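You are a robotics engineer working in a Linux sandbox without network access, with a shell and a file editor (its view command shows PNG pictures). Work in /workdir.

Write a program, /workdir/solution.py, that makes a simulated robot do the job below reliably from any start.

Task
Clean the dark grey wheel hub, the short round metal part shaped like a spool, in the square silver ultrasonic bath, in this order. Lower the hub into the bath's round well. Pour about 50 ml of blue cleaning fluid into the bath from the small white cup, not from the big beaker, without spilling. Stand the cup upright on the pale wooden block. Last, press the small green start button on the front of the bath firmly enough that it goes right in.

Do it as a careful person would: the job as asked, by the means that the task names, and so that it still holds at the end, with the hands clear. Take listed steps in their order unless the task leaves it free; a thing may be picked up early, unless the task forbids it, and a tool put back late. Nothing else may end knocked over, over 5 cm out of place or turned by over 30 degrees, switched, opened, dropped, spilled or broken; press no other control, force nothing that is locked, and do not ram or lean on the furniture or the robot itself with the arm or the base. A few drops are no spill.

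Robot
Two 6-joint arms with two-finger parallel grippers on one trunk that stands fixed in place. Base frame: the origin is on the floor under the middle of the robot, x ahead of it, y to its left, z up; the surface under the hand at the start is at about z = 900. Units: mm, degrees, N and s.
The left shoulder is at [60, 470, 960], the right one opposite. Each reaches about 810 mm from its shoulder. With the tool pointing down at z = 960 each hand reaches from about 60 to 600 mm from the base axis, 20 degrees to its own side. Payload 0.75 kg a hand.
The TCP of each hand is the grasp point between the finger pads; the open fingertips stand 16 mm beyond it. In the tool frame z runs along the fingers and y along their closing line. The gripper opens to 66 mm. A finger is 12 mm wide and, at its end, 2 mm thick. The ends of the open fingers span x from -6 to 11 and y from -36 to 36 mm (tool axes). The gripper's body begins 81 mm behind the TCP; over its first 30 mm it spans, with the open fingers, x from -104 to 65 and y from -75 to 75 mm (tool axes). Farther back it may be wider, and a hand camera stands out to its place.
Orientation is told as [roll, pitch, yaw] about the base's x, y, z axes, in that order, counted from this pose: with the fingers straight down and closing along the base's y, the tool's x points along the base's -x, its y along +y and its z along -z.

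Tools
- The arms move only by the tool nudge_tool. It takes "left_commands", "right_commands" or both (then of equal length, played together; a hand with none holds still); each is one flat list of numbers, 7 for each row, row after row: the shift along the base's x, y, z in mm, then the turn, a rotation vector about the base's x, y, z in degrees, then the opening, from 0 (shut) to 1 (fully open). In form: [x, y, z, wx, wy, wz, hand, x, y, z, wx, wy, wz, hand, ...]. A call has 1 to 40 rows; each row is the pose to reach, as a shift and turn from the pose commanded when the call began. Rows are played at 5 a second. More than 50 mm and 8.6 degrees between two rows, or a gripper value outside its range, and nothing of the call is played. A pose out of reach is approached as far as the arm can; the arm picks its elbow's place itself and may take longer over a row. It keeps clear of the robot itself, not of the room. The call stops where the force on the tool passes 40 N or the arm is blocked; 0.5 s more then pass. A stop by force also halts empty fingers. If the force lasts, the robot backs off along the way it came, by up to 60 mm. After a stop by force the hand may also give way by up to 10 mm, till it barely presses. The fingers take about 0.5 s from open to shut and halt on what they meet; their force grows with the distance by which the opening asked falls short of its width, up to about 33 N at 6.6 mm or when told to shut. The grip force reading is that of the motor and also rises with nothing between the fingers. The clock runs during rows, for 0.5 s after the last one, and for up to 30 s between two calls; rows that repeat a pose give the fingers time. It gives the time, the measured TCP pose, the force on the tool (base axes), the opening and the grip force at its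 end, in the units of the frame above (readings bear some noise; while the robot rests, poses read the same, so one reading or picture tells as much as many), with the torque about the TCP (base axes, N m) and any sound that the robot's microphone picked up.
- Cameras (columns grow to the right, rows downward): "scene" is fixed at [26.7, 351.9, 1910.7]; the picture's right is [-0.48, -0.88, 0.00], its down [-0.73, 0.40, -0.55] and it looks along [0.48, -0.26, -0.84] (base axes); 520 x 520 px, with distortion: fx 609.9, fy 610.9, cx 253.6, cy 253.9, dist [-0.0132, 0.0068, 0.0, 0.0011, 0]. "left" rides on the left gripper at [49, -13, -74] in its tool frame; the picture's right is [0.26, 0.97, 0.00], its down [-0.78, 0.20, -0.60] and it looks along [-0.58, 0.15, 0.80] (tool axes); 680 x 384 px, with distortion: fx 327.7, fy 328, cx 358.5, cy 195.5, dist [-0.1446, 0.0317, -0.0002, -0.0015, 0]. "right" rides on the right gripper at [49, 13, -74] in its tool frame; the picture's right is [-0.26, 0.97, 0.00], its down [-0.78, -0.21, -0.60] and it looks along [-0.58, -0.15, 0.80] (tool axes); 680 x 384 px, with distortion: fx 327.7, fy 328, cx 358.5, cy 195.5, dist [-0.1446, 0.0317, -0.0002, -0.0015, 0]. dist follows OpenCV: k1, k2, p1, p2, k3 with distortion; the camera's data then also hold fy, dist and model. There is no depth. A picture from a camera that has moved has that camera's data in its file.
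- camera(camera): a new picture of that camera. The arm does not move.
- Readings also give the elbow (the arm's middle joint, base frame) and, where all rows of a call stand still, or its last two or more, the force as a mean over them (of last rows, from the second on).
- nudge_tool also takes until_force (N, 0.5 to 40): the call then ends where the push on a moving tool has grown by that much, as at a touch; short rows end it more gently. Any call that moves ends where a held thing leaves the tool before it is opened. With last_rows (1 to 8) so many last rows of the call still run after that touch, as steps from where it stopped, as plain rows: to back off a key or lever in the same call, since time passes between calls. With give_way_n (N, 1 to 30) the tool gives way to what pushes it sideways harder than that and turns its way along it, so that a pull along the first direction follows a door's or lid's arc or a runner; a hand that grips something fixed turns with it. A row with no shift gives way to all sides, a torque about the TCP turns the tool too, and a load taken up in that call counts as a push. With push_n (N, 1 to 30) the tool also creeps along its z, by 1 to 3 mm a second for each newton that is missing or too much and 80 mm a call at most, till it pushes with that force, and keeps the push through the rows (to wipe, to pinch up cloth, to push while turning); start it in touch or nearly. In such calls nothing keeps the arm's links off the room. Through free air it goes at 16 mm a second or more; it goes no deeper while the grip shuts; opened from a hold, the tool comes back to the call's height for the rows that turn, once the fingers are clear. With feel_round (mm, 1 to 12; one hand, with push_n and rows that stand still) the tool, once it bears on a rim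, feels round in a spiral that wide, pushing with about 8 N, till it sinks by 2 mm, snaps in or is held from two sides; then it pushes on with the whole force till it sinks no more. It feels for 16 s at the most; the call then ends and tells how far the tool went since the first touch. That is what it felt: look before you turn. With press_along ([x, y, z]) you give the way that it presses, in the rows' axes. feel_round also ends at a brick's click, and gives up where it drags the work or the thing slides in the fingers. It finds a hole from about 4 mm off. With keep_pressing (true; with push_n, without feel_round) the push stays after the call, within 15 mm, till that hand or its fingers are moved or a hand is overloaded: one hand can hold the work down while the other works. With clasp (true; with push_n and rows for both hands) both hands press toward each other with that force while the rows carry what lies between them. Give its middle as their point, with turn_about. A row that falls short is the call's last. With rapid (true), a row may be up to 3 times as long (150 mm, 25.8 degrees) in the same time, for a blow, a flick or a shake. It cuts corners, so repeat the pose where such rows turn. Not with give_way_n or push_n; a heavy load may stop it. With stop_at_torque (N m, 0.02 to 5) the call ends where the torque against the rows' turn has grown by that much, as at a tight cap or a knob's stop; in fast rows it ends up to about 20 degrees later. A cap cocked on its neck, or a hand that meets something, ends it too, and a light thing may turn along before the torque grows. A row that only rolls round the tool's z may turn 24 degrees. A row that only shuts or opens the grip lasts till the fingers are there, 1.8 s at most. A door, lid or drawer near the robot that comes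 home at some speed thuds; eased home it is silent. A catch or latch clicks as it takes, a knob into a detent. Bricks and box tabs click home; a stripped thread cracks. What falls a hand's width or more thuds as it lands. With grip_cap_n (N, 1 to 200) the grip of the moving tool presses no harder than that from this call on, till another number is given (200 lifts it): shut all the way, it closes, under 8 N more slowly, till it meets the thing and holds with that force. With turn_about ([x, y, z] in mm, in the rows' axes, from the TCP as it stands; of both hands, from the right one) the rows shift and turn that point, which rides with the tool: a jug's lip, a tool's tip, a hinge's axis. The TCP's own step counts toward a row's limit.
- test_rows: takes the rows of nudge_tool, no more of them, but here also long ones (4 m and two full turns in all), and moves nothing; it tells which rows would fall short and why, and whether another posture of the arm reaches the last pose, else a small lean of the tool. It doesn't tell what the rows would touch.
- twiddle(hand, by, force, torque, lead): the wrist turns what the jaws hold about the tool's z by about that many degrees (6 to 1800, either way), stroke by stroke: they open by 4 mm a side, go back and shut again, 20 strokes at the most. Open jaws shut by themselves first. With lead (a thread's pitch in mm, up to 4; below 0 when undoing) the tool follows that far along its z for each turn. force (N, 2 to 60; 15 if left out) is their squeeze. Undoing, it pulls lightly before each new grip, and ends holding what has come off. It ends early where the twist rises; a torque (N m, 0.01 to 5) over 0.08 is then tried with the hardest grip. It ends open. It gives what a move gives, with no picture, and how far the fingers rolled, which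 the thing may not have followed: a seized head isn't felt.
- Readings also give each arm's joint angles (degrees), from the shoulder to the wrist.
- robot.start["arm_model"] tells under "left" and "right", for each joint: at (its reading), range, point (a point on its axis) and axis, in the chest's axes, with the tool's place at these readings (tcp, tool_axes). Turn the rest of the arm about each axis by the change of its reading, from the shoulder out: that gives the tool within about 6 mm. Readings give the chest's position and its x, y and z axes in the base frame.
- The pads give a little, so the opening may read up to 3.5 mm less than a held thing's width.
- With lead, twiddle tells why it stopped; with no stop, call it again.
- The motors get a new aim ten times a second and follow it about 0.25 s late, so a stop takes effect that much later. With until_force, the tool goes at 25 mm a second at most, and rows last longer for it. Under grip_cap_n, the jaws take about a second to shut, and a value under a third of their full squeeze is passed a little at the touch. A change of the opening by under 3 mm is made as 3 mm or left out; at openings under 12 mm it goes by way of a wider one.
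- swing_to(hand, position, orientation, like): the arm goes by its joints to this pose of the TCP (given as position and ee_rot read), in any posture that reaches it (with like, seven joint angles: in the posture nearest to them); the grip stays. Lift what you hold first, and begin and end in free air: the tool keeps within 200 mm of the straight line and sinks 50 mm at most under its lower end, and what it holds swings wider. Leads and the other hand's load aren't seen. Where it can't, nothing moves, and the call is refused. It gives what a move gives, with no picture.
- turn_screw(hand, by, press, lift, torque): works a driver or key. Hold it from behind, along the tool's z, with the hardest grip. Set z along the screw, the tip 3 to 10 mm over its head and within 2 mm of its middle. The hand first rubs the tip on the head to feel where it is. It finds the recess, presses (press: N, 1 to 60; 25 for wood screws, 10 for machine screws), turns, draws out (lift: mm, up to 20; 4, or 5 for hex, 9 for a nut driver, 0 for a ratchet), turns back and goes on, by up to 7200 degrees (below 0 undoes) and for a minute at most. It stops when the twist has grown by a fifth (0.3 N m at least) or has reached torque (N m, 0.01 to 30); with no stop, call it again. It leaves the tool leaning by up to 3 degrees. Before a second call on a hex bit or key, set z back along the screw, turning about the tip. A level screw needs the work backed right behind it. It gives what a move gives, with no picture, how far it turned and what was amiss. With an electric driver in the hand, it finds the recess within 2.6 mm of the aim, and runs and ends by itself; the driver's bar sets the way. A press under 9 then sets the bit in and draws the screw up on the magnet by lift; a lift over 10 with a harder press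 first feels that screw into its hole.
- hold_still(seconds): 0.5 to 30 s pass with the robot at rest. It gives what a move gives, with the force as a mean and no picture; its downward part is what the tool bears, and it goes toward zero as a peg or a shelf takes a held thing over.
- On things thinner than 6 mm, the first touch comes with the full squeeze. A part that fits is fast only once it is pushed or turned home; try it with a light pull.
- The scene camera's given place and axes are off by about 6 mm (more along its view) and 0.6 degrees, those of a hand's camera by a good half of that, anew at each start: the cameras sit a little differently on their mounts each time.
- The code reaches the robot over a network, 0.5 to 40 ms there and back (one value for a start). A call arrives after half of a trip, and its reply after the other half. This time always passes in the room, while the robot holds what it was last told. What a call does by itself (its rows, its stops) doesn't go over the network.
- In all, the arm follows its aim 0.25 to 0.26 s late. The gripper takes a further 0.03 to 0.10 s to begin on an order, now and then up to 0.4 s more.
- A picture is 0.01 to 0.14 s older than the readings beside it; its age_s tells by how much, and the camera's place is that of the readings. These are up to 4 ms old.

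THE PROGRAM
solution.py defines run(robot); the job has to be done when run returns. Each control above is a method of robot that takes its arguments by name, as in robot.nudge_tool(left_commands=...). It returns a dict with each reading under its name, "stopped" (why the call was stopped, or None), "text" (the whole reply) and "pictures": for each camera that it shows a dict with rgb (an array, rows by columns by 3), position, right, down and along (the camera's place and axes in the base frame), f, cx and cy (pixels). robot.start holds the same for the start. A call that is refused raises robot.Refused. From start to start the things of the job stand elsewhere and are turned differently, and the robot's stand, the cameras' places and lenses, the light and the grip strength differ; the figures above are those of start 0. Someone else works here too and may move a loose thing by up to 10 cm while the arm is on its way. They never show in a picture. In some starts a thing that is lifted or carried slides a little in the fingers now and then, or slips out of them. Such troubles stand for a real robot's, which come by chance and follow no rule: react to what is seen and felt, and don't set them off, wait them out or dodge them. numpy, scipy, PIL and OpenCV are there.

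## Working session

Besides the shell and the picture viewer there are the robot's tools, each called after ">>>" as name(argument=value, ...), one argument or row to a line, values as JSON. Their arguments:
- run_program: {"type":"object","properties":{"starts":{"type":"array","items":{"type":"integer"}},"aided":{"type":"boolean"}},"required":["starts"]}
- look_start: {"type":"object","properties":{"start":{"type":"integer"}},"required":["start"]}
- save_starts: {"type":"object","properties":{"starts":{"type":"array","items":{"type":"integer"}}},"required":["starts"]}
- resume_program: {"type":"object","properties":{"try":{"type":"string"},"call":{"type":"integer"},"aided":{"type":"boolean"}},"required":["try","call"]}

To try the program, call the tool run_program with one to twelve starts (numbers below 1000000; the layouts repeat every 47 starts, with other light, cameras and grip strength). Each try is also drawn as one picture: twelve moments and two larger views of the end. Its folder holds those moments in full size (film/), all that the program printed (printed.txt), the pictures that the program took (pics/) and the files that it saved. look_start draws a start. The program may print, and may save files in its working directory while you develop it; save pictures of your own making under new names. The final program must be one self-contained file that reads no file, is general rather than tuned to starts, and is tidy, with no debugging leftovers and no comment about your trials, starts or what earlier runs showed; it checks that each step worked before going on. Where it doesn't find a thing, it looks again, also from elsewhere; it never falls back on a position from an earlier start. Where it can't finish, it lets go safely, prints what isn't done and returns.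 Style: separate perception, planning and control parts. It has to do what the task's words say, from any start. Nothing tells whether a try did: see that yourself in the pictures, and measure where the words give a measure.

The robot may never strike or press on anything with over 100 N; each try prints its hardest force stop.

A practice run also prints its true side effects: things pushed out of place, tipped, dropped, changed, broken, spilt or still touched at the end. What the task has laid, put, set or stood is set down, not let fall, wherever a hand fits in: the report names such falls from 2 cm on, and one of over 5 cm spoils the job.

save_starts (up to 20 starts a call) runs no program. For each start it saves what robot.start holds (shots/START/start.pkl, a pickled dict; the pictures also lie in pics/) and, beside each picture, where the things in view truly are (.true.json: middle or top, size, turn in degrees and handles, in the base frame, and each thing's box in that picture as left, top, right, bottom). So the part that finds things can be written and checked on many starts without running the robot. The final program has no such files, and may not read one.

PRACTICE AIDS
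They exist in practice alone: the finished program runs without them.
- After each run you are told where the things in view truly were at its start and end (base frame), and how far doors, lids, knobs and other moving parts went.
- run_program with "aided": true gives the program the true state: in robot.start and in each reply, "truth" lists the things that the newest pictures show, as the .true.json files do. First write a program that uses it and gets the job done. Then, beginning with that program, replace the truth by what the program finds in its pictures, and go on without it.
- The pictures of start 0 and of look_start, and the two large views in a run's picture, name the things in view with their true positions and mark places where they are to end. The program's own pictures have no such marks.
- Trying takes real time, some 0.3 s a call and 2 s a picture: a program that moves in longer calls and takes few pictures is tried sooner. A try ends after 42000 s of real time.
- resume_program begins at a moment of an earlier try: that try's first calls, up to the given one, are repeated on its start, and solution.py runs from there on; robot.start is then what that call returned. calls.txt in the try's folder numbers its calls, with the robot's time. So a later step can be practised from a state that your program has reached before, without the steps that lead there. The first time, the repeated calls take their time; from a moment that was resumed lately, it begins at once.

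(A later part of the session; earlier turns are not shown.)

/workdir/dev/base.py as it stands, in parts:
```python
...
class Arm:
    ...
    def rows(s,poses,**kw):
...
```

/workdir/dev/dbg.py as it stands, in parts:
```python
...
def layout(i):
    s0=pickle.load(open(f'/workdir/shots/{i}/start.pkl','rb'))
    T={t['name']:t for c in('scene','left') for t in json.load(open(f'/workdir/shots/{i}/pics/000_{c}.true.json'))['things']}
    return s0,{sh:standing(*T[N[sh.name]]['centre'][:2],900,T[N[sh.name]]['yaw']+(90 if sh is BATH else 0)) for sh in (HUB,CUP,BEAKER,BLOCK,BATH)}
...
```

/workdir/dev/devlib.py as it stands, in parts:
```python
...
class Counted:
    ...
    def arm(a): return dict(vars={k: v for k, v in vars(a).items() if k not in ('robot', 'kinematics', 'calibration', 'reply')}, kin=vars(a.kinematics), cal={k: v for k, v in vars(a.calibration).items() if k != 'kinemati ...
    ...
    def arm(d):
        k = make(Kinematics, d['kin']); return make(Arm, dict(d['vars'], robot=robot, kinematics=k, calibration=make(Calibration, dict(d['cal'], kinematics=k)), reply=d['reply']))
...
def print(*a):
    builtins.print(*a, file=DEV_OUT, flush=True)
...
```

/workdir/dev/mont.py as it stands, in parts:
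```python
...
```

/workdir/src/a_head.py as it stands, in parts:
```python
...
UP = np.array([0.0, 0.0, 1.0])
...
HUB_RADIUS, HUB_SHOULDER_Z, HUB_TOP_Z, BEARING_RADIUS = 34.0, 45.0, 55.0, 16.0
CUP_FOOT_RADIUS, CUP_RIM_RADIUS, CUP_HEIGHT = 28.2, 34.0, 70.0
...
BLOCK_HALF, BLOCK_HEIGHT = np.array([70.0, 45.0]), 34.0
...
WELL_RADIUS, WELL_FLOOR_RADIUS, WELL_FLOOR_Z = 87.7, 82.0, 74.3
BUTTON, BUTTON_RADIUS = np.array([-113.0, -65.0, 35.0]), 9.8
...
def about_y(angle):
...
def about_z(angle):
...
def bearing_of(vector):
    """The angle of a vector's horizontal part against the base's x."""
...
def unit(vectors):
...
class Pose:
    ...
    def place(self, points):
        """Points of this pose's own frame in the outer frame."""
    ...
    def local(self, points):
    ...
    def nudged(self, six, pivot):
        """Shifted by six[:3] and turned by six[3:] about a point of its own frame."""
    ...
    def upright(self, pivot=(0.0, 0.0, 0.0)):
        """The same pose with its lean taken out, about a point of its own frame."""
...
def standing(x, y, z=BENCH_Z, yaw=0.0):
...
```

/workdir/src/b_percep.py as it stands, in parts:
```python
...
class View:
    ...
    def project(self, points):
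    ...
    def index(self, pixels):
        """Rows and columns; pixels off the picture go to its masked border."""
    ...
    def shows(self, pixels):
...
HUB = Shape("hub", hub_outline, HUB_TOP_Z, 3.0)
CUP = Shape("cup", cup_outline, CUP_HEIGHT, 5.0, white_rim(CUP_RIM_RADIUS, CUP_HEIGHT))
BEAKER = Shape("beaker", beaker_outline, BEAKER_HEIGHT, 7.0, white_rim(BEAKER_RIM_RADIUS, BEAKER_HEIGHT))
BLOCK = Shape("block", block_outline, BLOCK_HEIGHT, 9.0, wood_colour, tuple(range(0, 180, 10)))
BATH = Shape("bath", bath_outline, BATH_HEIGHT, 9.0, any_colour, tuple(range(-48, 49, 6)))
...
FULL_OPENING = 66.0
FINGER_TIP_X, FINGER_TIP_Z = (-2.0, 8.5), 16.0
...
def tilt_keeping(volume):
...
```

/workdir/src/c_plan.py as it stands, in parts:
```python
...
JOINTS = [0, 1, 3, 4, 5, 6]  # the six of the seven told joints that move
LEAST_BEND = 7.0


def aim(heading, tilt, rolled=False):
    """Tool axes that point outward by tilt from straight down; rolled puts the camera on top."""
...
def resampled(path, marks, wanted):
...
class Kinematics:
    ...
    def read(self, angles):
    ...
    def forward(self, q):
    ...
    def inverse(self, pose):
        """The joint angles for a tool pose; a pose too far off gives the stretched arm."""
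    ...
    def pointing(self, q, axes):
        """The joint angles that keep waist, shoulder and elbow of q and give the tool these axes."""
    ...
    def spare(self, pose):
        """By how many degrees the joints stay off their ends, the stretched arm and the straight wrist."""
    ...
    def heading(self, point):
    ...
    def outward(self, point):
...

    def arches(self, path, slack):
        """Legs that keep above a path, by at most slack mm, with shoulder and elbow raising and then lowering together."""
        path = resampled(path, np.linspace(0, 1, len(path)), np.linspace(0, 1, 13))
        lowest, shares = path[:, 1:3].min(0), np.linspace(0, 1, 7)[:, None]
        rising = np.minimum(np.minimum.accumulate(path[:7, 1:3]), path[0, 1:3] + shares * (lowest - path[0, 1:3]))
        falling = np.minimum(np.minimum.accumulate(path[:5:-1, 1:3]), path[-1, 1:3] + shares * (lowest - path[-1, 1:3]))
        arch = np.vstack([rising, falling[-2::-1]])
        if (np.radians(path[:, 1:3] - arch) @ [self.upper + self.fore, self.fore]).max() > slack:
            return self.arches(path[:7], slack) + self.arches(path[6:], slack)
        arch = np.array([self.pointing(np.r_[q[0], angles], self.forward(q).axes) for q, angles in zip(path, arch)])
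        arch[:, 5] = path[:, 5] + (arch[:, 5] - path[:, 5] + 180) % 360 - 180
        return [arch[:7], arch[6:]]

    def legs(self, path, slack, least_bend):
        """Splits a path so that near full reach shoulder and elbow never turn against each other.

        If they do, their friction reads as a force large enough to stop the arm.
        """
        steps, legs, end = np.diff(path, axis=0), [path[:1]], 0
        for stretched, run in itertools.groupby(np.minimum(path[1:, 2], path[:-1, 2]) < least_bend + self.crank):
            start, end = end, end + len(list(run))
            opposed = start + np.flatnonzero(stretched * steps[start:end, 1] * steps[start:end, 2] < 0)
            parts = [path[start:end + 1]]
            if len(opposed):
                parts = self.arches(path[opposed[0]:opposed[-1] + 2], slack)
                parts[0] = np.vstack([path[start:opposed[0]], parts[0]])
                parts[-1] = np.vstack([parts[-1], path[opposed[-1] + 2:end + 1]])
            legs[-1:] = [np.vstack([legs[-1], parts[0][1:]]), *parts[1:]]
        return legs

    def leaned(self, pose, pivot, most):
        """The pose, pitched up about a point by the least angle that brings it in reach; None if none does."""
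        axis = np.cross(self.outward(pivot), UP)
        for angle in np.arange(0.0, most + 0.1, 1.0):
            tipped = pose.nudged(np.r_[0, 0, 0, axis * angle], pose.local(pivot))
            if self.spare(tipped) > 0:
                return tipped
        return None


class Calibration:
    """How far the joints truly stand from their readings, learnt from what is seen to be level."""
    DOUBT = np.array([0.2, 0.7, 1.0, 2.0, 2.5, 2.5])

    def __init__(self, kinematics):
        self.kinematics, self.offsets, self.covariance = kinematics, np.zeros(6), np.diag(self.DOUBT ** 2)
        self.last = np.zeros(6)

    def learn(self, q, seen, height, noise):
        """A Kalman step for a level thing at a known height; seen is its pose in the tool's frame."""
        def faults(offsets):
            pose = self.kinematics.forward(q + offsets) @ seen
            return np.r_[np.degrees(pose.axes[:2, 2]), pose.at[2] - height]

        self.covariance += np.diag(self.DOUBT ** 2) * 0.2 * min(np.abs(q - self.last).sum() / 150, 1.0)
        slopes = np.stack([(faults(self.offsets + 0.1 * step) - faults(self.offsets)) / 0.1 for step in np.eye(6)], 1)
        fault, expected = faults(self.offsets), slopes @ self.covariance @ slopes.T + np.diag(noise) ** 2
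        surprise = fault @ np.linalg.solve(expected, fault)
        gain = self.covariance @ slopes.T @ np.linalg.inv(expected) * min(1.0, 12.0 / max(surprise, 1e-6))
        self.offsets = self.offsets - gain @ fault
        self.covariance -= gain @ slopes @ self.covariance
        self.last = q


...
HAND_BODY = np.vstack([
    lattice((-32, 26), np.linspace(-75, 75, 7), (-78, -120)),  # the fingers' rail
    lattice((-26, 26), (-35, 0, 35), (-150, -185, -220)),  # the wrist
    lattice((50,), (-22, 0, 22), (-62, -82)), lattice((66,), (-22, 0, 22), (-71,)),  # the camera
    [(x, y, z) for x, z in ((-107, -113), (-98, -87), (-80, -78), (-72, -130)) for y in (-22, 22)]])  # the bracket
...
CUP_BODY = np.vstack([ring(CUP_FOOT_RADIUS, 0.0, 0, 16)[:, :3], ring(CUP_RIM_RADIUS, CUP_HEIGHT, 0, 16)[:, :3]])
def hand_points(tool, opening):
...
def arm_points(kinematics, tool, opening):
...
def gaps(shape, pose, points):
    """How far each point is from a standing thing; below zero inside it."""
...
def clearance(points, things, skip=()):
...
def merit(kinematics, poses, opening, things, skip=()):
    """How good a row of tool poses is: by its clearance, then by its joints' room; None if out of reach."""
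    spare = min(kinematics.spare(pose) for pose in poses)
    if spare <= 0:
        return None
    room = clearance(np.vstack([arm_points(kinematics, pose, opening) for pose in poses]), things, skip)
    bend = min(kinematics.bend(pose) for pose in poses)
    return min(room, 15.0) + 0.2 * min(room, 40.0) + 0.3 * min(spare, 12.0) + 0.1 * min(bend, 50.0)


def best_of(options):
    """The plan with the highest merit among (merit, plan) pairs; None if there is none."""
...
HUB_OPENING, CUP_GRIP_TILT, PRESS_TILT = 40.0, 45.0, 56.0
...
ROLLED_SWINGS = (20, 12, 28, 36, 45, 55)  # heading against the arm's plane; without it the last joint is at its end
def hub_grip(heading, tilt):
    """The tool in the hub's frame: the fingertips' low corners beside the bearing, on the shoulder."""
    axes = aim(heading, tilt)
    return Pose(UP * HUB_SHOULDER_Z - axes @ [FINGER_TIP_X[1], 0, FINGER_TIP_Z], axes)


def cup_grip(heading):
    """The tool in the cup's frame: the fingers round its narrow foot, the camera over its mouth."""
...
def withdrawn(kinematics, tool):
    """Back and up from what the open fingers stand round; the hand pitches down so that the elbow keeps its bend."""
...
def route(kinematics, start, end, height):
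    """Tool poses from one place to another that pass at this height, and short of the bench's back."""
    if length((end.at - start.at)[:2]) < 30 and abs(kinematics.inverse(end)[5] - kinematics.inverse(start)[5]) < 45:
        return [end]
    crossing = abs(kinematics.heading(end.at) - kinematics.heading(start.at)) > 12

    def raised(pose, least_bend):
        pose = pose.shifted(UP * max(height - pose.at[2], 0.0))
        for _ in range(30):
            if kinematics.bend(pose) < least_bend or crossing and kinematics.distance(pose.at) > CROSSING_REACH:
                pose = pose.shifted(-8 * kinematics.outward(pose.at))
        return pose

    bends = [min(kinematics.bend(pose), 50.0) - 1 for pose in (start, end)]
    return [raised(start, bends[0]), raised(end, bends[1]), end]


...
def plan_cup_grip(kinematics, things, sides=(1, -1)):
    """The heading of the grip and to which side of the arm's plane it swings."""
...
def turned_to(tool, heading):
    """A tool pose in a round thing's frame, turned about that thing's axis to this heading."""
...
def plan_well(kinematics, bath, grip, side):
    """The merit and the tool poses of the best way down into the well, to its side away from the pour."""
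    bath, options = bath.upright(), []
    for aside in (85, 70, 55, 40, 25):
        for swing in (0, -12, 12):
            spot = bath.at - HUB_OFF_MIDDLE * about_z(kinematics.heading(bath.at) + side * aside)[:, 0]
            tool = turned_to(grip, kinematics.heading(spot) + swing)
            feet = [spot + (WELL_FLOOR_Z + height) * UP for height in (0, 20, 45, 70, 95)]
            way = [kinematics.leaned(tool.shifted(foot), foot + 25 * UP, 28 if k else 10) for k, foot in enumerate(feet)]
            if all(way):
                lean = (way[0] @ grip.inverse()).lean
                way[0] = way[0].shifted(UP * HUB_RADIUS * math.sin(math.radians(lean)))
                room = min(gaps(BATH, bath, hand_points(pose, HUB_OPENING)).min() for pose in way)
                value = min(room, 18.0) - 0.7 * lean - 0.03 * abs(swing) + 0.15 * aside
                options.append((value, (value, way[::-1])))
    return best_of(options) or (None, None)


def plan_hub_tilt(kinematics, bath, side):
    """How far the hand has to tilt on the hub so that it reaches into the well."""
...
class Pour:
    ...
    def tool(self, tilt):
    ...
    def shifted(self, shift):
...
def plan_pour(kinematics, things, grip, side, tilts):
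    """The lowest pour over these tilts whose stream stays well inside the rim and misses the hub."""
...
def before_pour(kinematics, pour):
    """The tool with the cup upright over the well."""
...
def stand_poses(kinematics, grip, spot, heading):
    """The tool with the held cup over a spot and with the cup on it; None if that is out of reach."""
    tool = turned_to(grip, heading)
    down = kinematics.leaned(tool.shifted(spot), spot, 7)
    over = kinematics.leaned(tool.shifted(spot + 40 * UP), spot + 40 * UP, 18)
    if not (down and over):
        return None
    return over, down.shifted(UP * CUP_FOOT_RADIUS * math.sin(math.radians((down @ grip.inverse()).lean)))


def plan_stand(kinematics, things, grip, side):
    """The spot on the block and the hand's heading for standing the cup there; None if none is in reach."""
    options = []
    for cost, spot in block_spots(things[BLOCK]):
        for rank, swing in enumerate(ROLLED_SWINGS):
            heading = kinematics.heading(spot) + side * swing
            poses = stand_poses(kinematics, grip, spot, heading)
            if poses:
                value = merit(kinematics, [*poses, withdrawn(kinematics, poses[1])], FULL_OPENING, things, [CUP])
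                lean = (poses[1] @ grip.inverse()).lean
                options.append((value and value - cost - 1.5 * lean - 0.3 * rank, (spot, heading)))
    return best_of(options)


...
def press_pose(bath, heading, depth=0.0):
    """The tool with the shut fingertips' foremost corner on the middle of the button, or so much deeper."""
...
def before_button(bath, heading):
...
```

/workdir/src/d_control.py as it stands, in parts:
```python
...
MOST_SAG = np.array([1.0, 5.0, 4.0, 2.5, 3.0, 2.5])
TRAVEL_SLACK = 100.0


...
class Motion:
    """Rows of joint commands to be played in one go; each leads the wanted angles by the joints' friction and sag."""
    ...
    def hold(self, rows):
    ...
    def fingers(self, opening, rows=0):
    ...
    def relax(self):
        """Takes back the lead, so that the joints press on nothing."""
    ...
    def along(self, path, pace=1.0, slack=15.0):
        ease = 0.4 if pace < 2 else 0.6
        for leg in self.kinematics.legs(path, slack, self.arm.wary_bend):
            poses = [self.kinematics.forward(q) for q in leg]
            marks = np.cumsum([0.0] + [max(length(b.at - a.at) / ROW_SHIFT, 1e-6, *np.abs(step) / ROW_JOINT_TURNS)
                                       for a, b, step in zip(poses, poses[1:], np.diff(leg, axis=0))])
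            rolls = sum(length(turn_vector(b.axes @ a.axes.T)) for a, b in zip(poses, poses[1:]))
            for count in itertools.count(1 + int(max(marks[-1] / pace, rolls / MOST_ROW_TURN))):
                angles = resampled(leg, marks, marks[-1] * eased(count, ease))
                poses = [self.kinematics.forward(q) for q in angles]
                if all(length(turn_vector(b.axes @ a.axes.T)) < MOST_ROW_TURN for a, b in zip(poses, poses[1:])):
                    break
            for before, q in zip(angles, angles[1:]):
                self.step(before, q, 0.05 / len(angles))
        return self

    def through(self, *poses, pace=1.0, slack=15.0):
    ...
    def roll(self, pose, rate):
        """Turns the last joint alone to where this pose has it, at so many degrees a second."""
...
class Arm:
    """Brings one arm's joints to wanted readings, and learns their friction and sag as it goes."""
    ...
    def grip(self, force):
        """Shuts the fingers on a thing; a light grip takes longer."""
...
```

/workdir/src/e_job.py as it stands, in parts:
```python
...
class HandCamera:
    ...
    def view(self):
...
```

View /workdir/viz/a.png

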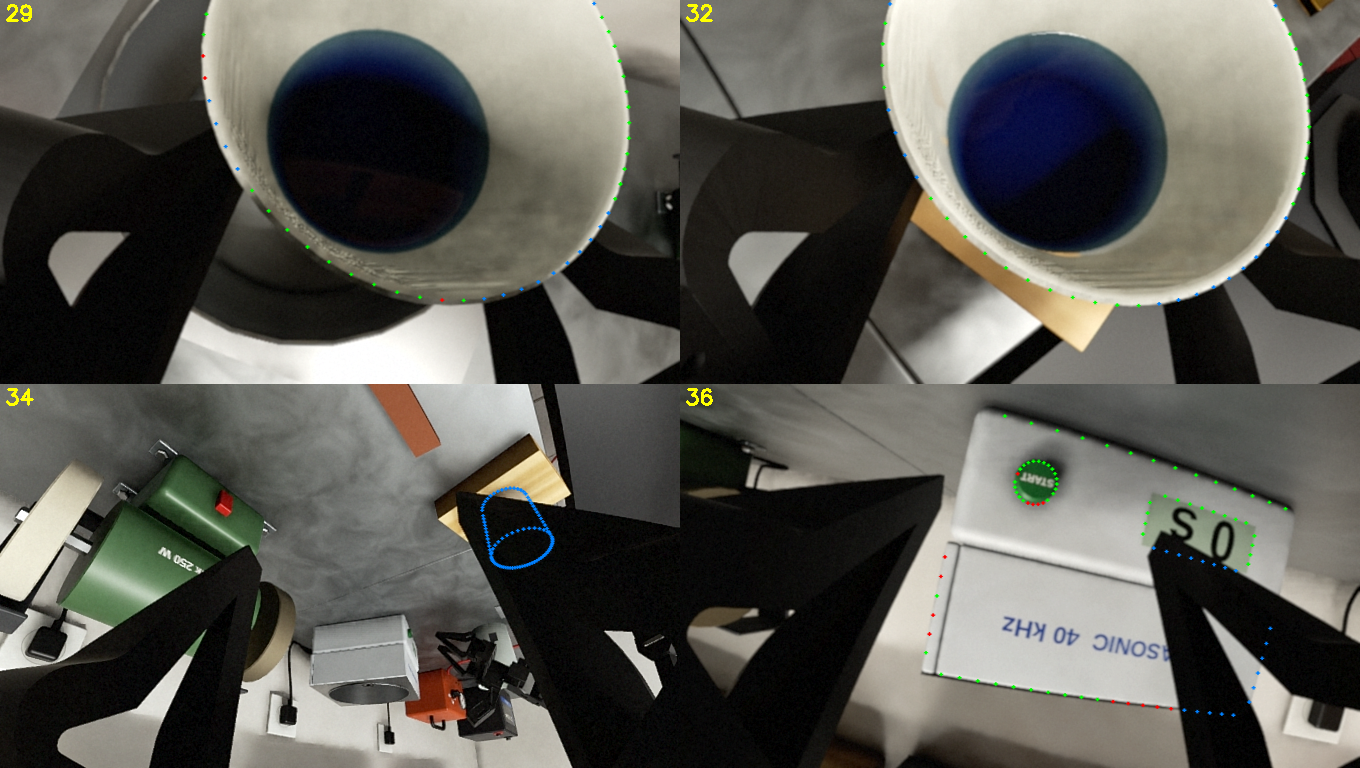

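```bash
cd /workdir && cp -r src old/src4 && python3 - <<'EOF'
import re
p='src/c_plan.py'; s=open(p).read()
a=s.index('    def arches(self, path, slack):'); b=s.index('    def legs(self, path, slack, least_bend):')
s=s[:a]+'''    def arches(self, path, slack):
        """Legs that keep above a path, by at most slack mm, with shoulder and elbow rising and then sinking together."""
        shares = np.linspace(0, 1, 7)
        for apex in (0.0, 1.0, 0.5) if slack < TRAVEL_SLACK else (0.5, 0.0, 1.0):
            even = resampled(path, np.linspace(0, 1, len(path)), np.r_[apex * shares, apex + (1 - apex) * shares[1:]])
            top, halves = even[:, 1:3].min(0), (even[:7, 1:3], even[:5:-1, 1:3])
            rising, sinking = (np.minimum(np.minimum.accumulate(half), half[0] + shares[:, None] * (top - half[0])) for half in halves)
            arch = np.vstack([rising, sinking[-2::-1]])
            if (np.radians(even[:, 1:3] - arch) @ [self.upper + self.fore, self.fore]).max() <= slack:
                arch = np.array([self.pointing(np.r_[q[0], angles], self.forward(q).axes) for q, angles in zip(even, arch)])
                arch[:, 5] = even[:, 5] + (arch[:, 5] - even[:, 5] + 180) % 360 - 180
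                return [arch[:7], arch[6:]]
        even = resampled(path, np.linspace(0, 1, len(path)), np.linspace(0, 1, 13))
        return self.arches(even[:7], slack) + self.arches(even[6:], slack)

'''+s[b:]
s=s.replace('''            legs[-1:] = [np.vstack([legs[-1], parts[0][1:]]), *parts[1:]]
        return legs
''','''            legs[-1:] = [np.vstack([legs[-1], parts[0][1:]]), *parts[1:]]
        return [leg for leg in legs if np.ptp(leg, axis=0).max() > 0.15] or [path]
''')
a=s.index('    def leaned(self, pose, pivot, most):'); b=s.index('class Calibration:')
s=s[:a]+'''    def pitched(self, pose, pivot, angle):
        return pose.nudged(np.r_[0, 0, 0, np.cross(self.outward(pivot), UP) * angle], pose.local(pivot))

    def leaned(self, pose, pivot, most):
        """The pose, pitched up about a point by the least angle that brings it in reach; None if none does."""
        tipped = (self.pitched(pose, pivot, angle) for angle in range(most + 1))
        return next((pose for pose in tipped if self.spare(pose) > 0), None)

    def raised(self, pose, pivot, rise):
        """The pose with a point of it so much higher; near full reach it pitches up, so that the elbow keeps its bend."""
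        bend, pose, angle = min(self.bend(pose), EASY_BEND), pose.shifted(rise * UP), 0.0
        for step in 20.0 / 2 ** np.arange(10) if self.bend(pose) < bend else ():
            angle += step * (self.bend(self.pitched(pose, pivot + rise * UP, angle + step)) < bend)
        return self.pitched(pose, pivot + rise * UP, angle)


'''+s[b:]
s=s.replace("LEAST_BEND = 7.0\n","LEAST_BEND, EASY_BEND = 7.0, 50.0  # of the elbow\nTRAVEL_SLACK = 100.0\n")
s=s.replace("bends = [min(kinematics.bend(pose), 50.0) - 1 for","bends = [min(kinematics.bend(pose), EASY_BEND) - 1 for")
s=s.replace("0.1 * min(bend, 50.0)","0.1 * min(bend, EASY_BEND)")
# hub grip
s=s.replace('''    return Pose(UP * HUB_SHOULDER_Z - axes @ [FINGER_TIP_X[1], 0, FINGER_TIP_Z], axes)
''','''    return Pose(about_z(heading) @ [-1.5, 0, HUB_SHOULDER_Z] - axes @ [FINGER_TIP_X[1], 0, FINGER_TIP_Z], axes)


def pinched_height(grip):
    """How many mm of the hub's bearing lie between the fingers' faces."""
    heights = np.linspace(HUB_SHOULDER_Z, HUB_TOP_Z, 41)
    x, _, z = grip.local(np.outer(heights, UP)).T
    behind = FINGER_TIP_Z - z
    between = (behind > 0) & (x > FINGER_TIP_X[0] - 0.34 * behind) & (x < FINGER_TIP_X[1] + 0.25 * behind)
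    return float(between.mean() * np.ptp(heights))
''')
a=s.index('            feet = [spot + (WELL_FLOOR_Z + height)'); b=s.index('    return best_of(options) or (None, None)')
s=s[:a]+'''            pivot = spot + (WELL_FLOOR_Z + 25) * UP
            down = kinematics.leaned(tool.shifted(spot + WELL_FLOOR_Z * UP), pivot, 10)
            if down:
                lean = (down @ grip.inverse()).lean
                down = down.shifted(UP * HUB_RADIUS * math.sin(math.radians(lean)))
                way = [kinematics.raised(down, pivot, rise) for rise in (98, 70, 45, 20)] + [down]
                room = min(gaps(BATH, bath, hand_points(pose, HUB_OPENING)).min() for pose in way)
                value = min(room, 18.0) - 0.7 * lean - 0.03 * abs(swing) + 0.15 * aside
                if min(kinematics.spare(pose) for pose in way) > -2:
                    options.append((value, (value, way)))
'''+s[b:]
a=s.index('    tool = turned_to(grip, heading)\n    down = kinematics.leaned'); b=s.index('def plan_stand(')
s=s[:a]+'''    down = kinematics.leaned(turned_to(grip, heading).shifted(spot), spot, 7)
    if not down:
        return None
    down = down.shifted(UP * CUP_FOOT_RADIUS * math.sin(math.radians((down @ grip.inverse()).lean)))
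    return kinematics.raised(down, spot, 40), down


'''+s[b:]
s=s.replace("    spare = min(kinematics.spare(pose) for pose in poses)\n    if spare <= 0:","    spare = min(kinematics.spare(pose) for pose in poses)\n    if spare <= -1:")
open(p,'w').write(s)
p='src/d_control.py'; s=open(p).read()
s=s.replace("TRAVEL_SLACK = 100.0\n","")
s=s.replace('''        for leg in self.kinematics.legs(path, slack, self.arm.wary_bend):
''','''        for turning, leg in enumerate(self.kinematics.legs(path, slack, self.arm.wary_bend)):
            self.hold(1 + (pace < 2) if turning else 0)
''')
open(p,'w').write(s)
EOF
cat > dev/t_press.py <<'EOF'
exec(open('/workdir/dev/dbg.py').read())
class R:
    def __init__(s,st): s.start=st
for i in map(int,sys.argv[1:]):
    s0,th=layout(i); K=Arm(R(s0),'left').kinematics; th[BATH]=th[BATH].shifted(2.5*th[BATH].axes[:,0]); bath=th[BATH]; del th[HUB]
    print(i,'block',bath.local(th[BLOCK].at).round(0),round(bearing_of(th[BLOCK].axes[:,0])-bearing_of(bath.axes[:,0])),'beaker',bath.local(th[BEAKER].at).round(0),'arm head',round(K.heading(bath.place(BUTTON))-bearing_of(bath.axes[:,0])))
    for x in (0,-32,32):
      th[CUP]=standing(*th[BLOCK].place([x,0,34]))
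      for tilt in (50,56,62):
        PRESS_TILT=tilt; o=[]
        for sw in range(-45,46,15):
            h=bearing_of(bath.axes[:,0])+sw; P=[press_pose(bath,h),before_button(bath,h),before_button(bath,h).shifted(40*UP)]
            o.append('%d: %s b%.0f s%.0f'%(sw,'/'.join('%.0f'%clearance(arm_points(K,p,w),th,[BATH]) for p,w in zip(P,(0,66,66))),gaps(BATH,bath,P[0].place(HAND_BODY)).min(),min(K.spare(p) for p in P)))
        print('  ',x,tilt,' | '.join(o))
EOF
python3 dev/t_press.py 19 35
```

```text
19 block [-233. -131.    0.] 175 beaker [-250.  282.    0.] arm head -39
   0 50 -45: 28/19/28 b-8 s4 | -30: 12/4/14 b16 s6 | -15: -13/-18/13 b27 s20 | 0: -3/-24/13 b33 s23 | 15: -9/-15/3 b27 s14 | 30: -7/-29/3 b21 s-4 | 45: -7/-25/3 b15 s-4
   0 56 -45: 28/20/28 b-2 s-6 | -30: 12/5/9 b23 s-1 | -15: -14/-18/7 b37 s16 | 0: -16/-29/7 b44 s24 | 15: -16/-22/-4 b37 s14 | 30: -16/-29/-9 b29 s-4 | 45: -16/-25/-9 b20 s-4
   0 62 -45: 30/20/28 b4 s-9 | -30: 8/5/5 b30 s-2 | -15: -14/-18/1 b47 s15 | 0: -18/-30/1 b55 s24 | 15: -27/-23/-10 b47 s14 | 30: -29/-29/-20 b38 s-5 | 45: -22/-25/-20 b29 s-6
   -32 50 -45: 24/14/15 b-8 s4 | -30: 14/6/11 b16 s6 | -15: -8/1/3 b27 s20 | 0: -27/-19/2 b33 s23 | 15: -20/-26/2 b27 s14 | 30: -27/-24/8 b21 s-4 | 45: -26/-19/3 b15 s-4
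   -32 56 -45: 27/15/15 b-2 s-6 | -30: 8/6/11 b23 s-1 | -15: -4/1/1 b37 s16 | 0: -25/-17/-1 b44 s24 | 15: -23/-29/-1 b37 s14 | 30: -27/-31/-0 b29 s-4 | 45: -26/-19/-2 b20 s-4
   -32 62 -45: 32/15/15 b4 s-9 | -30: 5/7/11 b30 s-2 | -15: -2/-2/1 b47 s15 | 0: -24/-17/-4 b55 s24 | 15: -25/-30/-3 b47 s14 | 30: -27/-31/-7 b38 s-5 | 45: -26/-19/-10 b29 s-6
   32 50 -45: 45/21/29 b-8 s4 | -30: 22/7/15 b16 s6 | -15: -3/-11/14 b27 s20 | 0: -2/-6/8 b33 s23 | 15: 5/-20/3 b27 s14 | 30: 5/-20/3 b21 s-4 | 45: -2/-21/3 b15 s-4
   32 56 -45: 44/21/27 b-2 s-6 | -30: 22/7/10 b23 s-1 | -15: -9/-12/7 b37 s16 | 0: -8/-12/7 b44 s24 | 15: -7/-20/-9 b37 s14 | 30: -7/-20/-9 b29 s-4 | 45: -8/-21/-9 b20 s-4
   32 62 -45: 41/20/26 b4 s-9 | -30: 21/7/7 b30 s-2 | -15: -9/-18/1 b47 s15 | 0: -12/-18/3 b55 s24 | 15: -18/-20/-19 b47 s14 | 30: -18/-21/-19 b38 s-5 | 45: -18/-21/-19 b29 s-6
35 block [ -81. -406.    0.] -18 beaker [-306.  -14.    0.] arm head -3
   0 50 -45: 9/-1/8 b-8 s35 | -30: 3/-4/-4 b16 s18 | -15: 7/-1/-1 b27 s3 | 0: 3/-1/-0 b33 s-4 | 15: 9/-6/6 b27 s9 | 30: 21/-3/8 b21 s25 | 45: 50/21/25 b15 s32
   0 56 -45: 3/-14/2 b-2 s34 | -30: -6/-14/-4 b23 s17 | -15: -11/-14/-1 b37 s-0 | 0: -11/-14/-0 b44 s-10 | 15: 3/-14/2 b37 s8 | 30: 19/-4/2 b29 s25 | 45: 50/21/23 b20 s31
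   0 62 -45: -1/-28/-3 b4 s34 | -30: -25/-27/-4 b30 s19 | -15: -25/-22/-1 b47 s2 | 0: -26/-28/-1 b55 s-9 | 15: -1/-28/-8 b47 s11 | 30: 19/-4/-4 b38 s27 | 45: 50/18/24 b29 s31
   -32 50 -45: 9/-1/8 b-8 s35 | -30: 3/-4/-4 b16 s18 | -15: 7/-1/-1 b27 s3 | 0: 3/-1/-0 b33 s-4 | 15: 9/-6/6 b27 s9 | 30: 21/-3/8 b21 s25 | 45: 50/21/25 b15 s32
   -32 56 -45: 3/-14/2 b-2 s34 | -30: -6/-14/-4 b23 s17 | -15: -11/-14/-1 b37 s-0 | 0: -11/-14/-0 b44 s-10 | 15: 3/-14/2 b37 s8 | 30: 19/-4/2 b29 s25 | 45: 50/21/23 b20 s31
   -32 62 -45: -1/-28/-3 b4 s34 | -30: -25/-27/-4 b30 s19 | -15: -25/-22/-1 b47 s2 | 0: -26/-28/-1 b55 s-9 | 15: -1/-28/-8 b47 s11 | 30: 19/-4/-4 b38 s27 | 45: 50/18/24 b29 s31
   32 50 -45: 9/-1/8 b-8 s35 | -30: 3/-4/-4 b16 s18 | -15: 7/-1/-1 b27 s3 | 0: 3/-1/-0 b33 s-4 | 15: 9/-6/6 b27 s9 | 30: 21/-3/8 b21 s25 | 45: 50/21/25 b15 s32
   32 56 -45: 3/-14/2 b-2 s34 | -30: -6/-14/-4 b23 s17 | -15: -11/-14/-1 b37 s-0 | 0: -11/-14/-0 b44 s-10 | 15: 3/-14/2 b37 s8 | 30: 19/-4/2 b29 s25 | 45: 50/21/23 b20 s31
   32 62 -45: -1/-28/-3 b4 s34 | -30: -25/-27/-4 b30 s19 | -15: -25/-22/-1 b47 s2 | 0: -26/-28/-1 b55 s-9 | 15: -1/-28/-8 b47 s11 | 30: 19/-4/-4 b38 s27 | 45: 50/18/24 b29 s31
```

```bash
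cd /workdir && python3 - <<'EOF'
p='src/c_plan.py'; s=open(p).read()
a=s.index('def plan_stand('); 
s=s[:a]+'''def plan_stand(kinematics, things, grip, side, spot):
    """The merit and the hand's heading for standing the cup on a spot."""
    options = []
    for rank, swing in enumerate(ROLLED_SWINGS):
        heading = kinematics.heading(spot) + side * swing
        poses = stand_poses(kinematics, grip, spot, heading)
        value = poses and merit(kinematics, [*poses, withdrawn(kinematics, poses[1])], FULL_OPENING, things, [CUP])
        if value is not None:
            options.append((value - 1.5 * (poses[1] @ grip.inverse()).lean - 0.3 * rank, heading))
    return max(options, default=(None, None))


def press_pose(bath, axes, depth=0.0):
    """The tool with the shut fingertips' foremost corner on the middle of the button, or so much deeper."""
    return Pose(bath.place(BUTTON + [depth, 0, 0]) - axes @ [FINGER_TIP_X[0], 0, FINGER_TIP_Z], axes)


def before_button(bath, axes):
    return press_pose(bath, axes, -45.0).shifted(30 * UP)


def plan_press(kinematics, things):
    """The merit and the tool's axes for pressing the button."""
    bath, options = things[BATH].upright(), []
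    for tilt, swing in itertools.product((56, 50), (0, -12, 12, -22, 22, -30, 30, -36, 36, -44, 44)):
        axes = aim(bearing_of(bath.axes[:, 0]) + swing, tilt)
        pressing, way = press_pose(bath, axes), [before_button(bath, axes).shifted(up * UP) for up in (0, 35, 70)]
        values = [merit(kinematics, way, FULL_OPENING, things), merit(kinematics, [pressing], 0.0, things, [BATH])]
        if None not in values and gaps(BATH, bath, pressing.place(HAND_BODY)).min() > 9:
            options.append((min(values) - 0.15 * abs(swing) + 0.3 * (tilt - 56), swing, axes))
    return max(options, key=lambda option: option[0], default=(None, None, None))[::2]


@dataclass(frozen=True, eq=False)
class Ending:
    """Where on the block the cup is stood, in which heading of the hand, and the tool's axes at the button."""
    spot: np.ndarray
    heading: float
    press: np.ndarray


def plan_ending(kinematics, things, grip, side):
    """Picks among the spots that bear the cup's whole foot one that leaves room to press the button."""
    block, options = things[BLOCK].upright(BLOCK.pivot), []
    for x, y in ((0, 0), (-17, 0), (17, 0), (0, -8), (0, 8), (-32, -7), (-32, 7), (32, -7), (32, 7)):
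        spot = block.place([x, y, BLOCK_HEIGHT])
        standing_value, heading = plan_stand(kinematics, things, grip, side, spot)
        if heading is not None:
            pressing_value, press = plan_press(kinematics, {**things, CUP: standing(*spot)})
            if press is not None:
                options.append((standing_value + pressing_value - 0.15 * abs(x) - 0.4 * abs(y), Ending(spot, heading, press)))
    return best_of(options)


def plan_watch(kinematics, view, mount, points):
    """A pose for the idle hand, out of the working arm's way, in which its camera sees most of these groups of points."""
    options = []
    for place, heading, pitch in itertools.product(([230, 40, 270], [330, 20, 300]), range(50, 101, 5), range(110, 141, 5)):
        along = about_z(heading) @ about_y(pitch) @ UP
        right = unit(np.cross(UP, along))
        view.pose = Pose(kinematics.shoulder + place, np.c_[right, np.cross(along, right), along])
        tool = view.pose @ mount.inverse()
        shares = [view.shows(view.project(group)).mean() for group in points]
        options.append((min(shares) + sum(shares) if kinematics.spare(tool) > 0 else None, tool))
    return best_of(options)
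'''
open(p,'w').write(s)
EOF
cat > dev/t_plan.py <<'EOF'
exec(open('/workdir/dev/dbg.py').read())
class R:
    def __init__(s,st): s.start=st
for i in map(int,sys.argv[1:]):
    s0,th=layout(i); A=Arm(R(s0),'left'); K=A.kinematics; A.false_forces=[41]*9; t0=time.time(); th[BATH]=th[BATH].shifted(2.5*th[BATH].axes[:,0])
    def at(pose): A.q=A.command=K.inverse(pose)
    side=plan_cup_grip(K,th)[1]
    tilt=plan_hub_tilt(K,th[BATH],side); g=hub_grip(0,tilt); val,way=plan_well(K,th[BATH],g,side); hub=way[-1]@g.inverse()
    at(way[0]); m=Motion(A).through(*way[1:],pace=.8,slack=20)
    o=f'{i:2d} side {side:2d} tilt {tilt} b{K.bend(way[-1]):.0f} ln{hub.lean:.0f}-{(way[0]@g.inverse()).lean:.0f} room {min(gaps(BATH,th[BATH],hand_points(q,HUB_OPENING)).min() for q in way):.0f} {len(m.rows)}'
    th[HUB]=hub.upright(); del th[CUP]; g=cup_grip(0)
    V=60 if i%2 else 95; first,last=tilt_keeping(V),tilt_keeping(V-55.5)
    p=plan_pour(K,th,g,side,[first-16,first-3,(first+last)/2,last+1]); t1=time.time(); en=plan_ending(K,th,g,side); t2=time.time()
    if p is None or en is None: print(o,'pour',p is not None,'stand',en is not None); continue
    over,down=stand_poses(K,g,en.spot,en.heading); th[CUP]=standing(*en.spot); up=before_pour(K,p)
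    at(p.tool(first-16)); m=Motion(A).relax().roll(p.tool(last),35).hold(3); n0=len(m.rows)
    w=route(K,p.tool(first-16),over,1105); m.through(w[0],pace=3,slack=100).through(*w[1:],pace=3,slack=100)
    def chk(m,body=None,skip=()):
        P=[K.forward(r[:6]) for r in m.rows]; c=min(clearance(arm_points(K,q,60),th,skip) for q in P)
        if body is not None: c=min(c,min(clearance((q@g.inverse()).place(body),th,skip) for q in P))
        return '%d c%.0f z%.0f'%(len(P),c,max(q.at[2] for q in P))
    o+=f' | T{180-p.level.lean:.0f} b{K.bend(p.level):.0f} roll {n0} {chk(m,CUP_BODY,[CUP])}'; N1=len(m.rows)
    at(over); m=Motion(A).through(down.shifted(-5*UP),pace=1,slack=25); o+=f' | {th[BLOCK].local(en.spot)[:2].round(0)} b{K.bend(down):.0f} ln{(down@g.inverse()).lean:.0f}-{(over@g.inverse()).lean:.0f} {len(m.rows)}'; N1+=len(m.rows)
    at(down); m=Motion(A).relax().fingers(66,1).through(withdrawn(K,down),pace=1.5,slack=30); n0=len(m.rows); ready=before_button(th[BATH],en.press)
    m.through(*route(K,m.tool,ready,1075),pace=3,slack=100); N1+=len(m.rows); m.rows=m.rows[n0:]
    o+=f' | {n0}+{chk(m)} h{bearing_of(en.press[:,2])-bearing_of(th[BATH].axes[:,0]):.0f}/{180-ready.lean:.0f} | {N1/5:.1f}s cpu {t2-t1:.1f}'
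    print(o,flush=True)
EOF
(python3 dev/t_plan.py $(seq 0 19) > /tmp/a.txt 2>&1 &  python3 dev/t_plan.py $(seq 20 39) > /tmp/b.txt 2>&1; wait); cat /tmp/a.txt /tmp/b.txt
```

```text
 0 side -1 tilt 35 b9 ln4-15 room 11 10 | T55 b15 roll 12 35 c12 z1168 | [0. 0.] b83 ln0-0 3 | 6+14 c42 z1084 h22/56 | 11.6s cpu 0.3
 1 side -1 tilt 25 b50 ln0-13 room 18 7 | T45 b66 roll 15 33 c11 z1107 | [17. -0.] b28 ln0-3 3 | 9+18 c54 z1135 h0/56 | 12.6s cpu 0.3
 2 side  1 tilt 35 b15 ln1-12 room 11 10 | T50 b32 roll 12 28 c12 z1123 | [0. 0.] b69 ln0-0 3 | 6+22 c40 z1085 h22/56 | 11.8s cpu 0.3
 3 side -1 tilt 35 b16 ln4-15 room 11 9 | T55 b16 roll 13 36 c13 z1160 | [0. 0.] b54 ln0-1 3 | 6+16 c43 z1079 h0/56 | 12.2s cpu 0.3
 4 side  1 tilt 30 b22 ln0-12 room 15 10 | T45 b39 roll 12 33 c11 z1109 | [0. 8.] b14 ln4-7 3 | 10+31 c52 z1109 h0/56 | 15.4s cpu 0.2
 5 side  1 tilt 25 b22 ln0-12 room 18 10 | T50 b56 roll 14 28 c12 z1108 | [0. 0.] b81 ln0-0 3 | 6+21 c42 z1084 h0/56 | 11.6s cpu 0.3
 6 side -1 tilt 40 b15 ln0-11 room 7 10 | T60 b16 roll 11 41 c17 z1166 | [-32.  -7.] b12 ln6-9 3 | 6+25 c54 z1147 h0/56 | 15.0s cpu 0.1
 7 side  1 tilt 30 b14 ln1-12 room 15 10 | T50 b42 roll 14 27 c12 z1109 | [0. 0.] b52 ln0-2 3 | 6+20 c44 z1080 h0/56 | 11.2s cpu 0.3
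 8 side  1 tilt 25 b31 ln0-12 room 18 10 | T45 b54 roll 12 26 c11 z1116 | [0. 0.] b89 ln0-0 3 | 6+22 c36 z1084 h30/56 | 11.4s cpu 0.3
 9 side -1 tilt 30 b17 ln2-13 room 15 10 | T50 b40 roll 14 29 c11 z1109 | [0. 0.] b106 ln0-0 3 | 7+16 c39 z1077 h0/56 | 11.0s cpu 0.3
10 side  1 tilt 25 b36 ln0-12 room 18 10 | T45 b57 roll 12 25 c11 z1101 | [0. 0.] b47 ln0-3 3 | 6+21 c44 z1079 h0/56 | 11.0s cpu 0.3
11 side -1 tilt 35 b16 ln4-15 room 11 10 | T55 b16 roll 13 35 c13 z1160 | [0. 0.] b88 ln0-0 3 | 6+16 c43 z1079 h0/56 | 12.0s cpu 0.3
12 side -1 tilt 35 b18 ln0-11 room 12 10 | T45 b24 roll 12 30 c11 z1165 | [0. 0.] b77 ln0-0 3 | 6+13 c34 z1084 h22/56 | 10.4s cpu 0.3
13 side  1 tilt 35 b14 ln1-12 room 11 10 | T50 b30 roll 14 38 c12 z1125 | [-17.  -0.] b15 ln3-6 3 | 9+27 c48 z1159 h-0/56 | 15.4s cpu 0.1
14 side  1 tilt 25 b38 ln0-12 room 18 7 | T45 b58 roll 12 23 c11 z1101 | [0. 0.] b42 ln0-3 3 | 6+21 c43 z1079 h0/56 | 10.6s cpu 0.3
15 side -1 tilt 40 b13 ln0-11 room 7 10 | T55 b22 roll 13 30 c13 z1169 | [0. 0.] b81 ln0-0 3 | 6+18 c41 z1084 h12/56 | 11.4s cpu 0.3
16 side  1 tilt 35 b16 ln0-11 room 12 10 | T45 b22 roll 12 27 c11 z1172 | [0. 0.] b86 ln0-0 3 | 6+21 c43 z1084 h12/56 | 11.4s cpu 0.3
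17 side -1 tilt 40 b14 ln0-11 room 7 10 | T60 b15 roll 13 35 c15 z1169 | [0. 0.] b75 ln0-0 3 | 6+15 c41 z1072 h0/56 | 11.8s cpu 0.2
18 side  1 tilt 25 b36 ln0-12 room 18 7 | T45 b57 roll 12 27 c11 z1108 | [0. 0.] b87 ln0-0 3 | 6+21 c42 z1078 h-0/56 | 11.4s cpu 0.3
19 side  1 tilt 40 b11 ln0-11 room 7 10 | T55 b19 roll 13 29 c13 z1187 | [0. 8.] b70 ln0-0 3 | 6+19 c13 z1086 h-30/50 | 11.4s cpu 0.2
20 side -1 tilt 25 b17 ln0-12 room 18 10 | T45 b47 roll 12 32 c11 z1111 | [0. 0.] b23 ln0-3 3 | 9+19 c44 z1153 h0/56 | 12.6s cpu 0.3
21 side  1 tilt 35 b16 ln2-13 room 11 10 | T50 b28 roll 14 30 c11 z1138 | [0. 0.] b66 ln0-0 3 | 6+21 c40 z1072 h-0/56 | 12.0s cpu 0.3
22 side -1 tilt 30 b24 ln0-12 room 15 10 | T45 b40 roll 12 25 c11 z1108 | [0. 0.] b80 ln0-0 3 | 6+18 c41 z1084 h0/56 | 10.4s cpu 0.3
23 side -1 tilt 35 b16 ln0-11 room 12 10 | T50 b34 roll 14 30 c12 z1116 | [0. 0.] b66 ln0-0 3 | 6+16 c39 z1072 h0/56 | 11.0s cpu 0.3
24 side  1 tilt 35 b10 ln2-13 room 11 10 | T50 b27 roll 12 30 c11 z1145 | [0. 0.] b68 ln0-0 3 | 6+22 c40 z1072 h0/56 | 12.2s cpu 0.2
25 side -1 tilt 25 b22 ln0-12 room 18 10 | T50 b56 roll 14 29 c12 z1109 | [0. 0.] b108 ln0-0 3 | 7+17 c33 z1074 h0/50 | 11.2s cpu 0.3
26 side -1 tilt 40 b10 ln3-14 room 7 10 | T55 b17 roll 12 33 c12 z1157 | [0. 0.] b64 ln0-0 3 | 6+15 c37 z1079 h30/56 | 11.4s cpu 0.3
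27 side  1 tilt 40 b13 ln3-14 room 8 10 | T55 b22 roll 13 30 c15 z1172 | [0. 0.] b77 ln0-0 3 | 6+21 c41 z1079 h0/56 | 12.0s cpu 0.3
28 side  1 tilt 35 b15 ln2-13 room 11 10 | T50 b29 roll 12 25 c11 z1137 | [0. 0.] b54 ln0-0 3 | 6+20 c44 z1079 h0/56 | 10.8s cpu 0.3
29 side -1 tilt 25 b13 ln1-13 room 18 10 | T50 b51 roll 14 32 c12 z1108 | [0. 0.] b80 ln0-0 3 | 6+13 c35 z1085 h12/56 | 10.8s cpu 0.3
30 side -1 tilt 40 b16 ln0-11 room 8 9 | T55 b17 roll 12 31 c11 z1153 | [0. 0.] b73 ln0-0 3 | 6+19 c37 z1085 h0/50 | 11.8s cpu 0.3
31 side  1 tilt 25 b36 ln0-12 room 18 10 | T45 b55 roll 15 28 c11 z1109 | [0. 0.] b81 ln0-0 3 | 6+21 c31 z1080 h-12/56 | 11.6s cpu 0.3
32 side -1 tilt 35 b13 ln2-13 room 11 10 | T50 b28 roll 12 28 c11 z1144 | [0. 0.] b74 ln0-0 3 | 6+18 c40 z1079 h0/56 | 11.0s cpu 0.3
33 side -1 tilt 25 b40 ln0-13 room 18 7 | T45 b58 roll 15 29 c11 z1109 | [0. 0.] b85 ln0-0 3 | 6+16 c33 z1077 h0/56 | 10.8s cpu 0.3
34 side  1 tilt 40 b14 ln2-13 room 8 10 | T55 b17 roll 12 32 c10 z1153 | [0. 0.] b54 ln0-1 3 | 6+22 c37 z1085 h30/56 | 12.6s cpu 0.3
35 side -1 tilt 35 b11 ln2-13 room 11 10 | T55 b23 roll 13 36 c12 z1168 | [0. 0.] b22 ln0-3 3 | 9+18 c18 z1162 h44/56 | 13.2s cpu 0.3
36 side  1 tilt 40 b13 ln0-11 room 8 10 | T55 b15 roll 12 34 c11 z1162 | [-17.  -0.] b30 ln0-3 3 | 9+21 c53 z1120 h0/56 | 13.4s cpu 0.3
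37 side  1 tilt 30 b10 ln3-14 room 14 10 | T50 b35 roll 14 30 c14 z1109 | [0. 0.] b85 ln0-0 3 | 6+22 c36 z1075 h12/56 | 12.2s cpu 0.3
38 side  1 tilt 30 b18 ln0-12 room 15 10 | T45 b37 roll 12 26 c11 z1109 | [0. 0.] b84 ln0-0 3 | 6+21 c43 z1084 h0/56 | 11.2s cpu 0.3
39 side  1 tilt 30 b12 ln1-12 room 15 10 | T50 b41 roll 14 28 c12 z1109 | [0. 0.] b37 ln0-3 3 | 6+23 c45 z1090 h0/56 | 12.0s cpu 0.3
```

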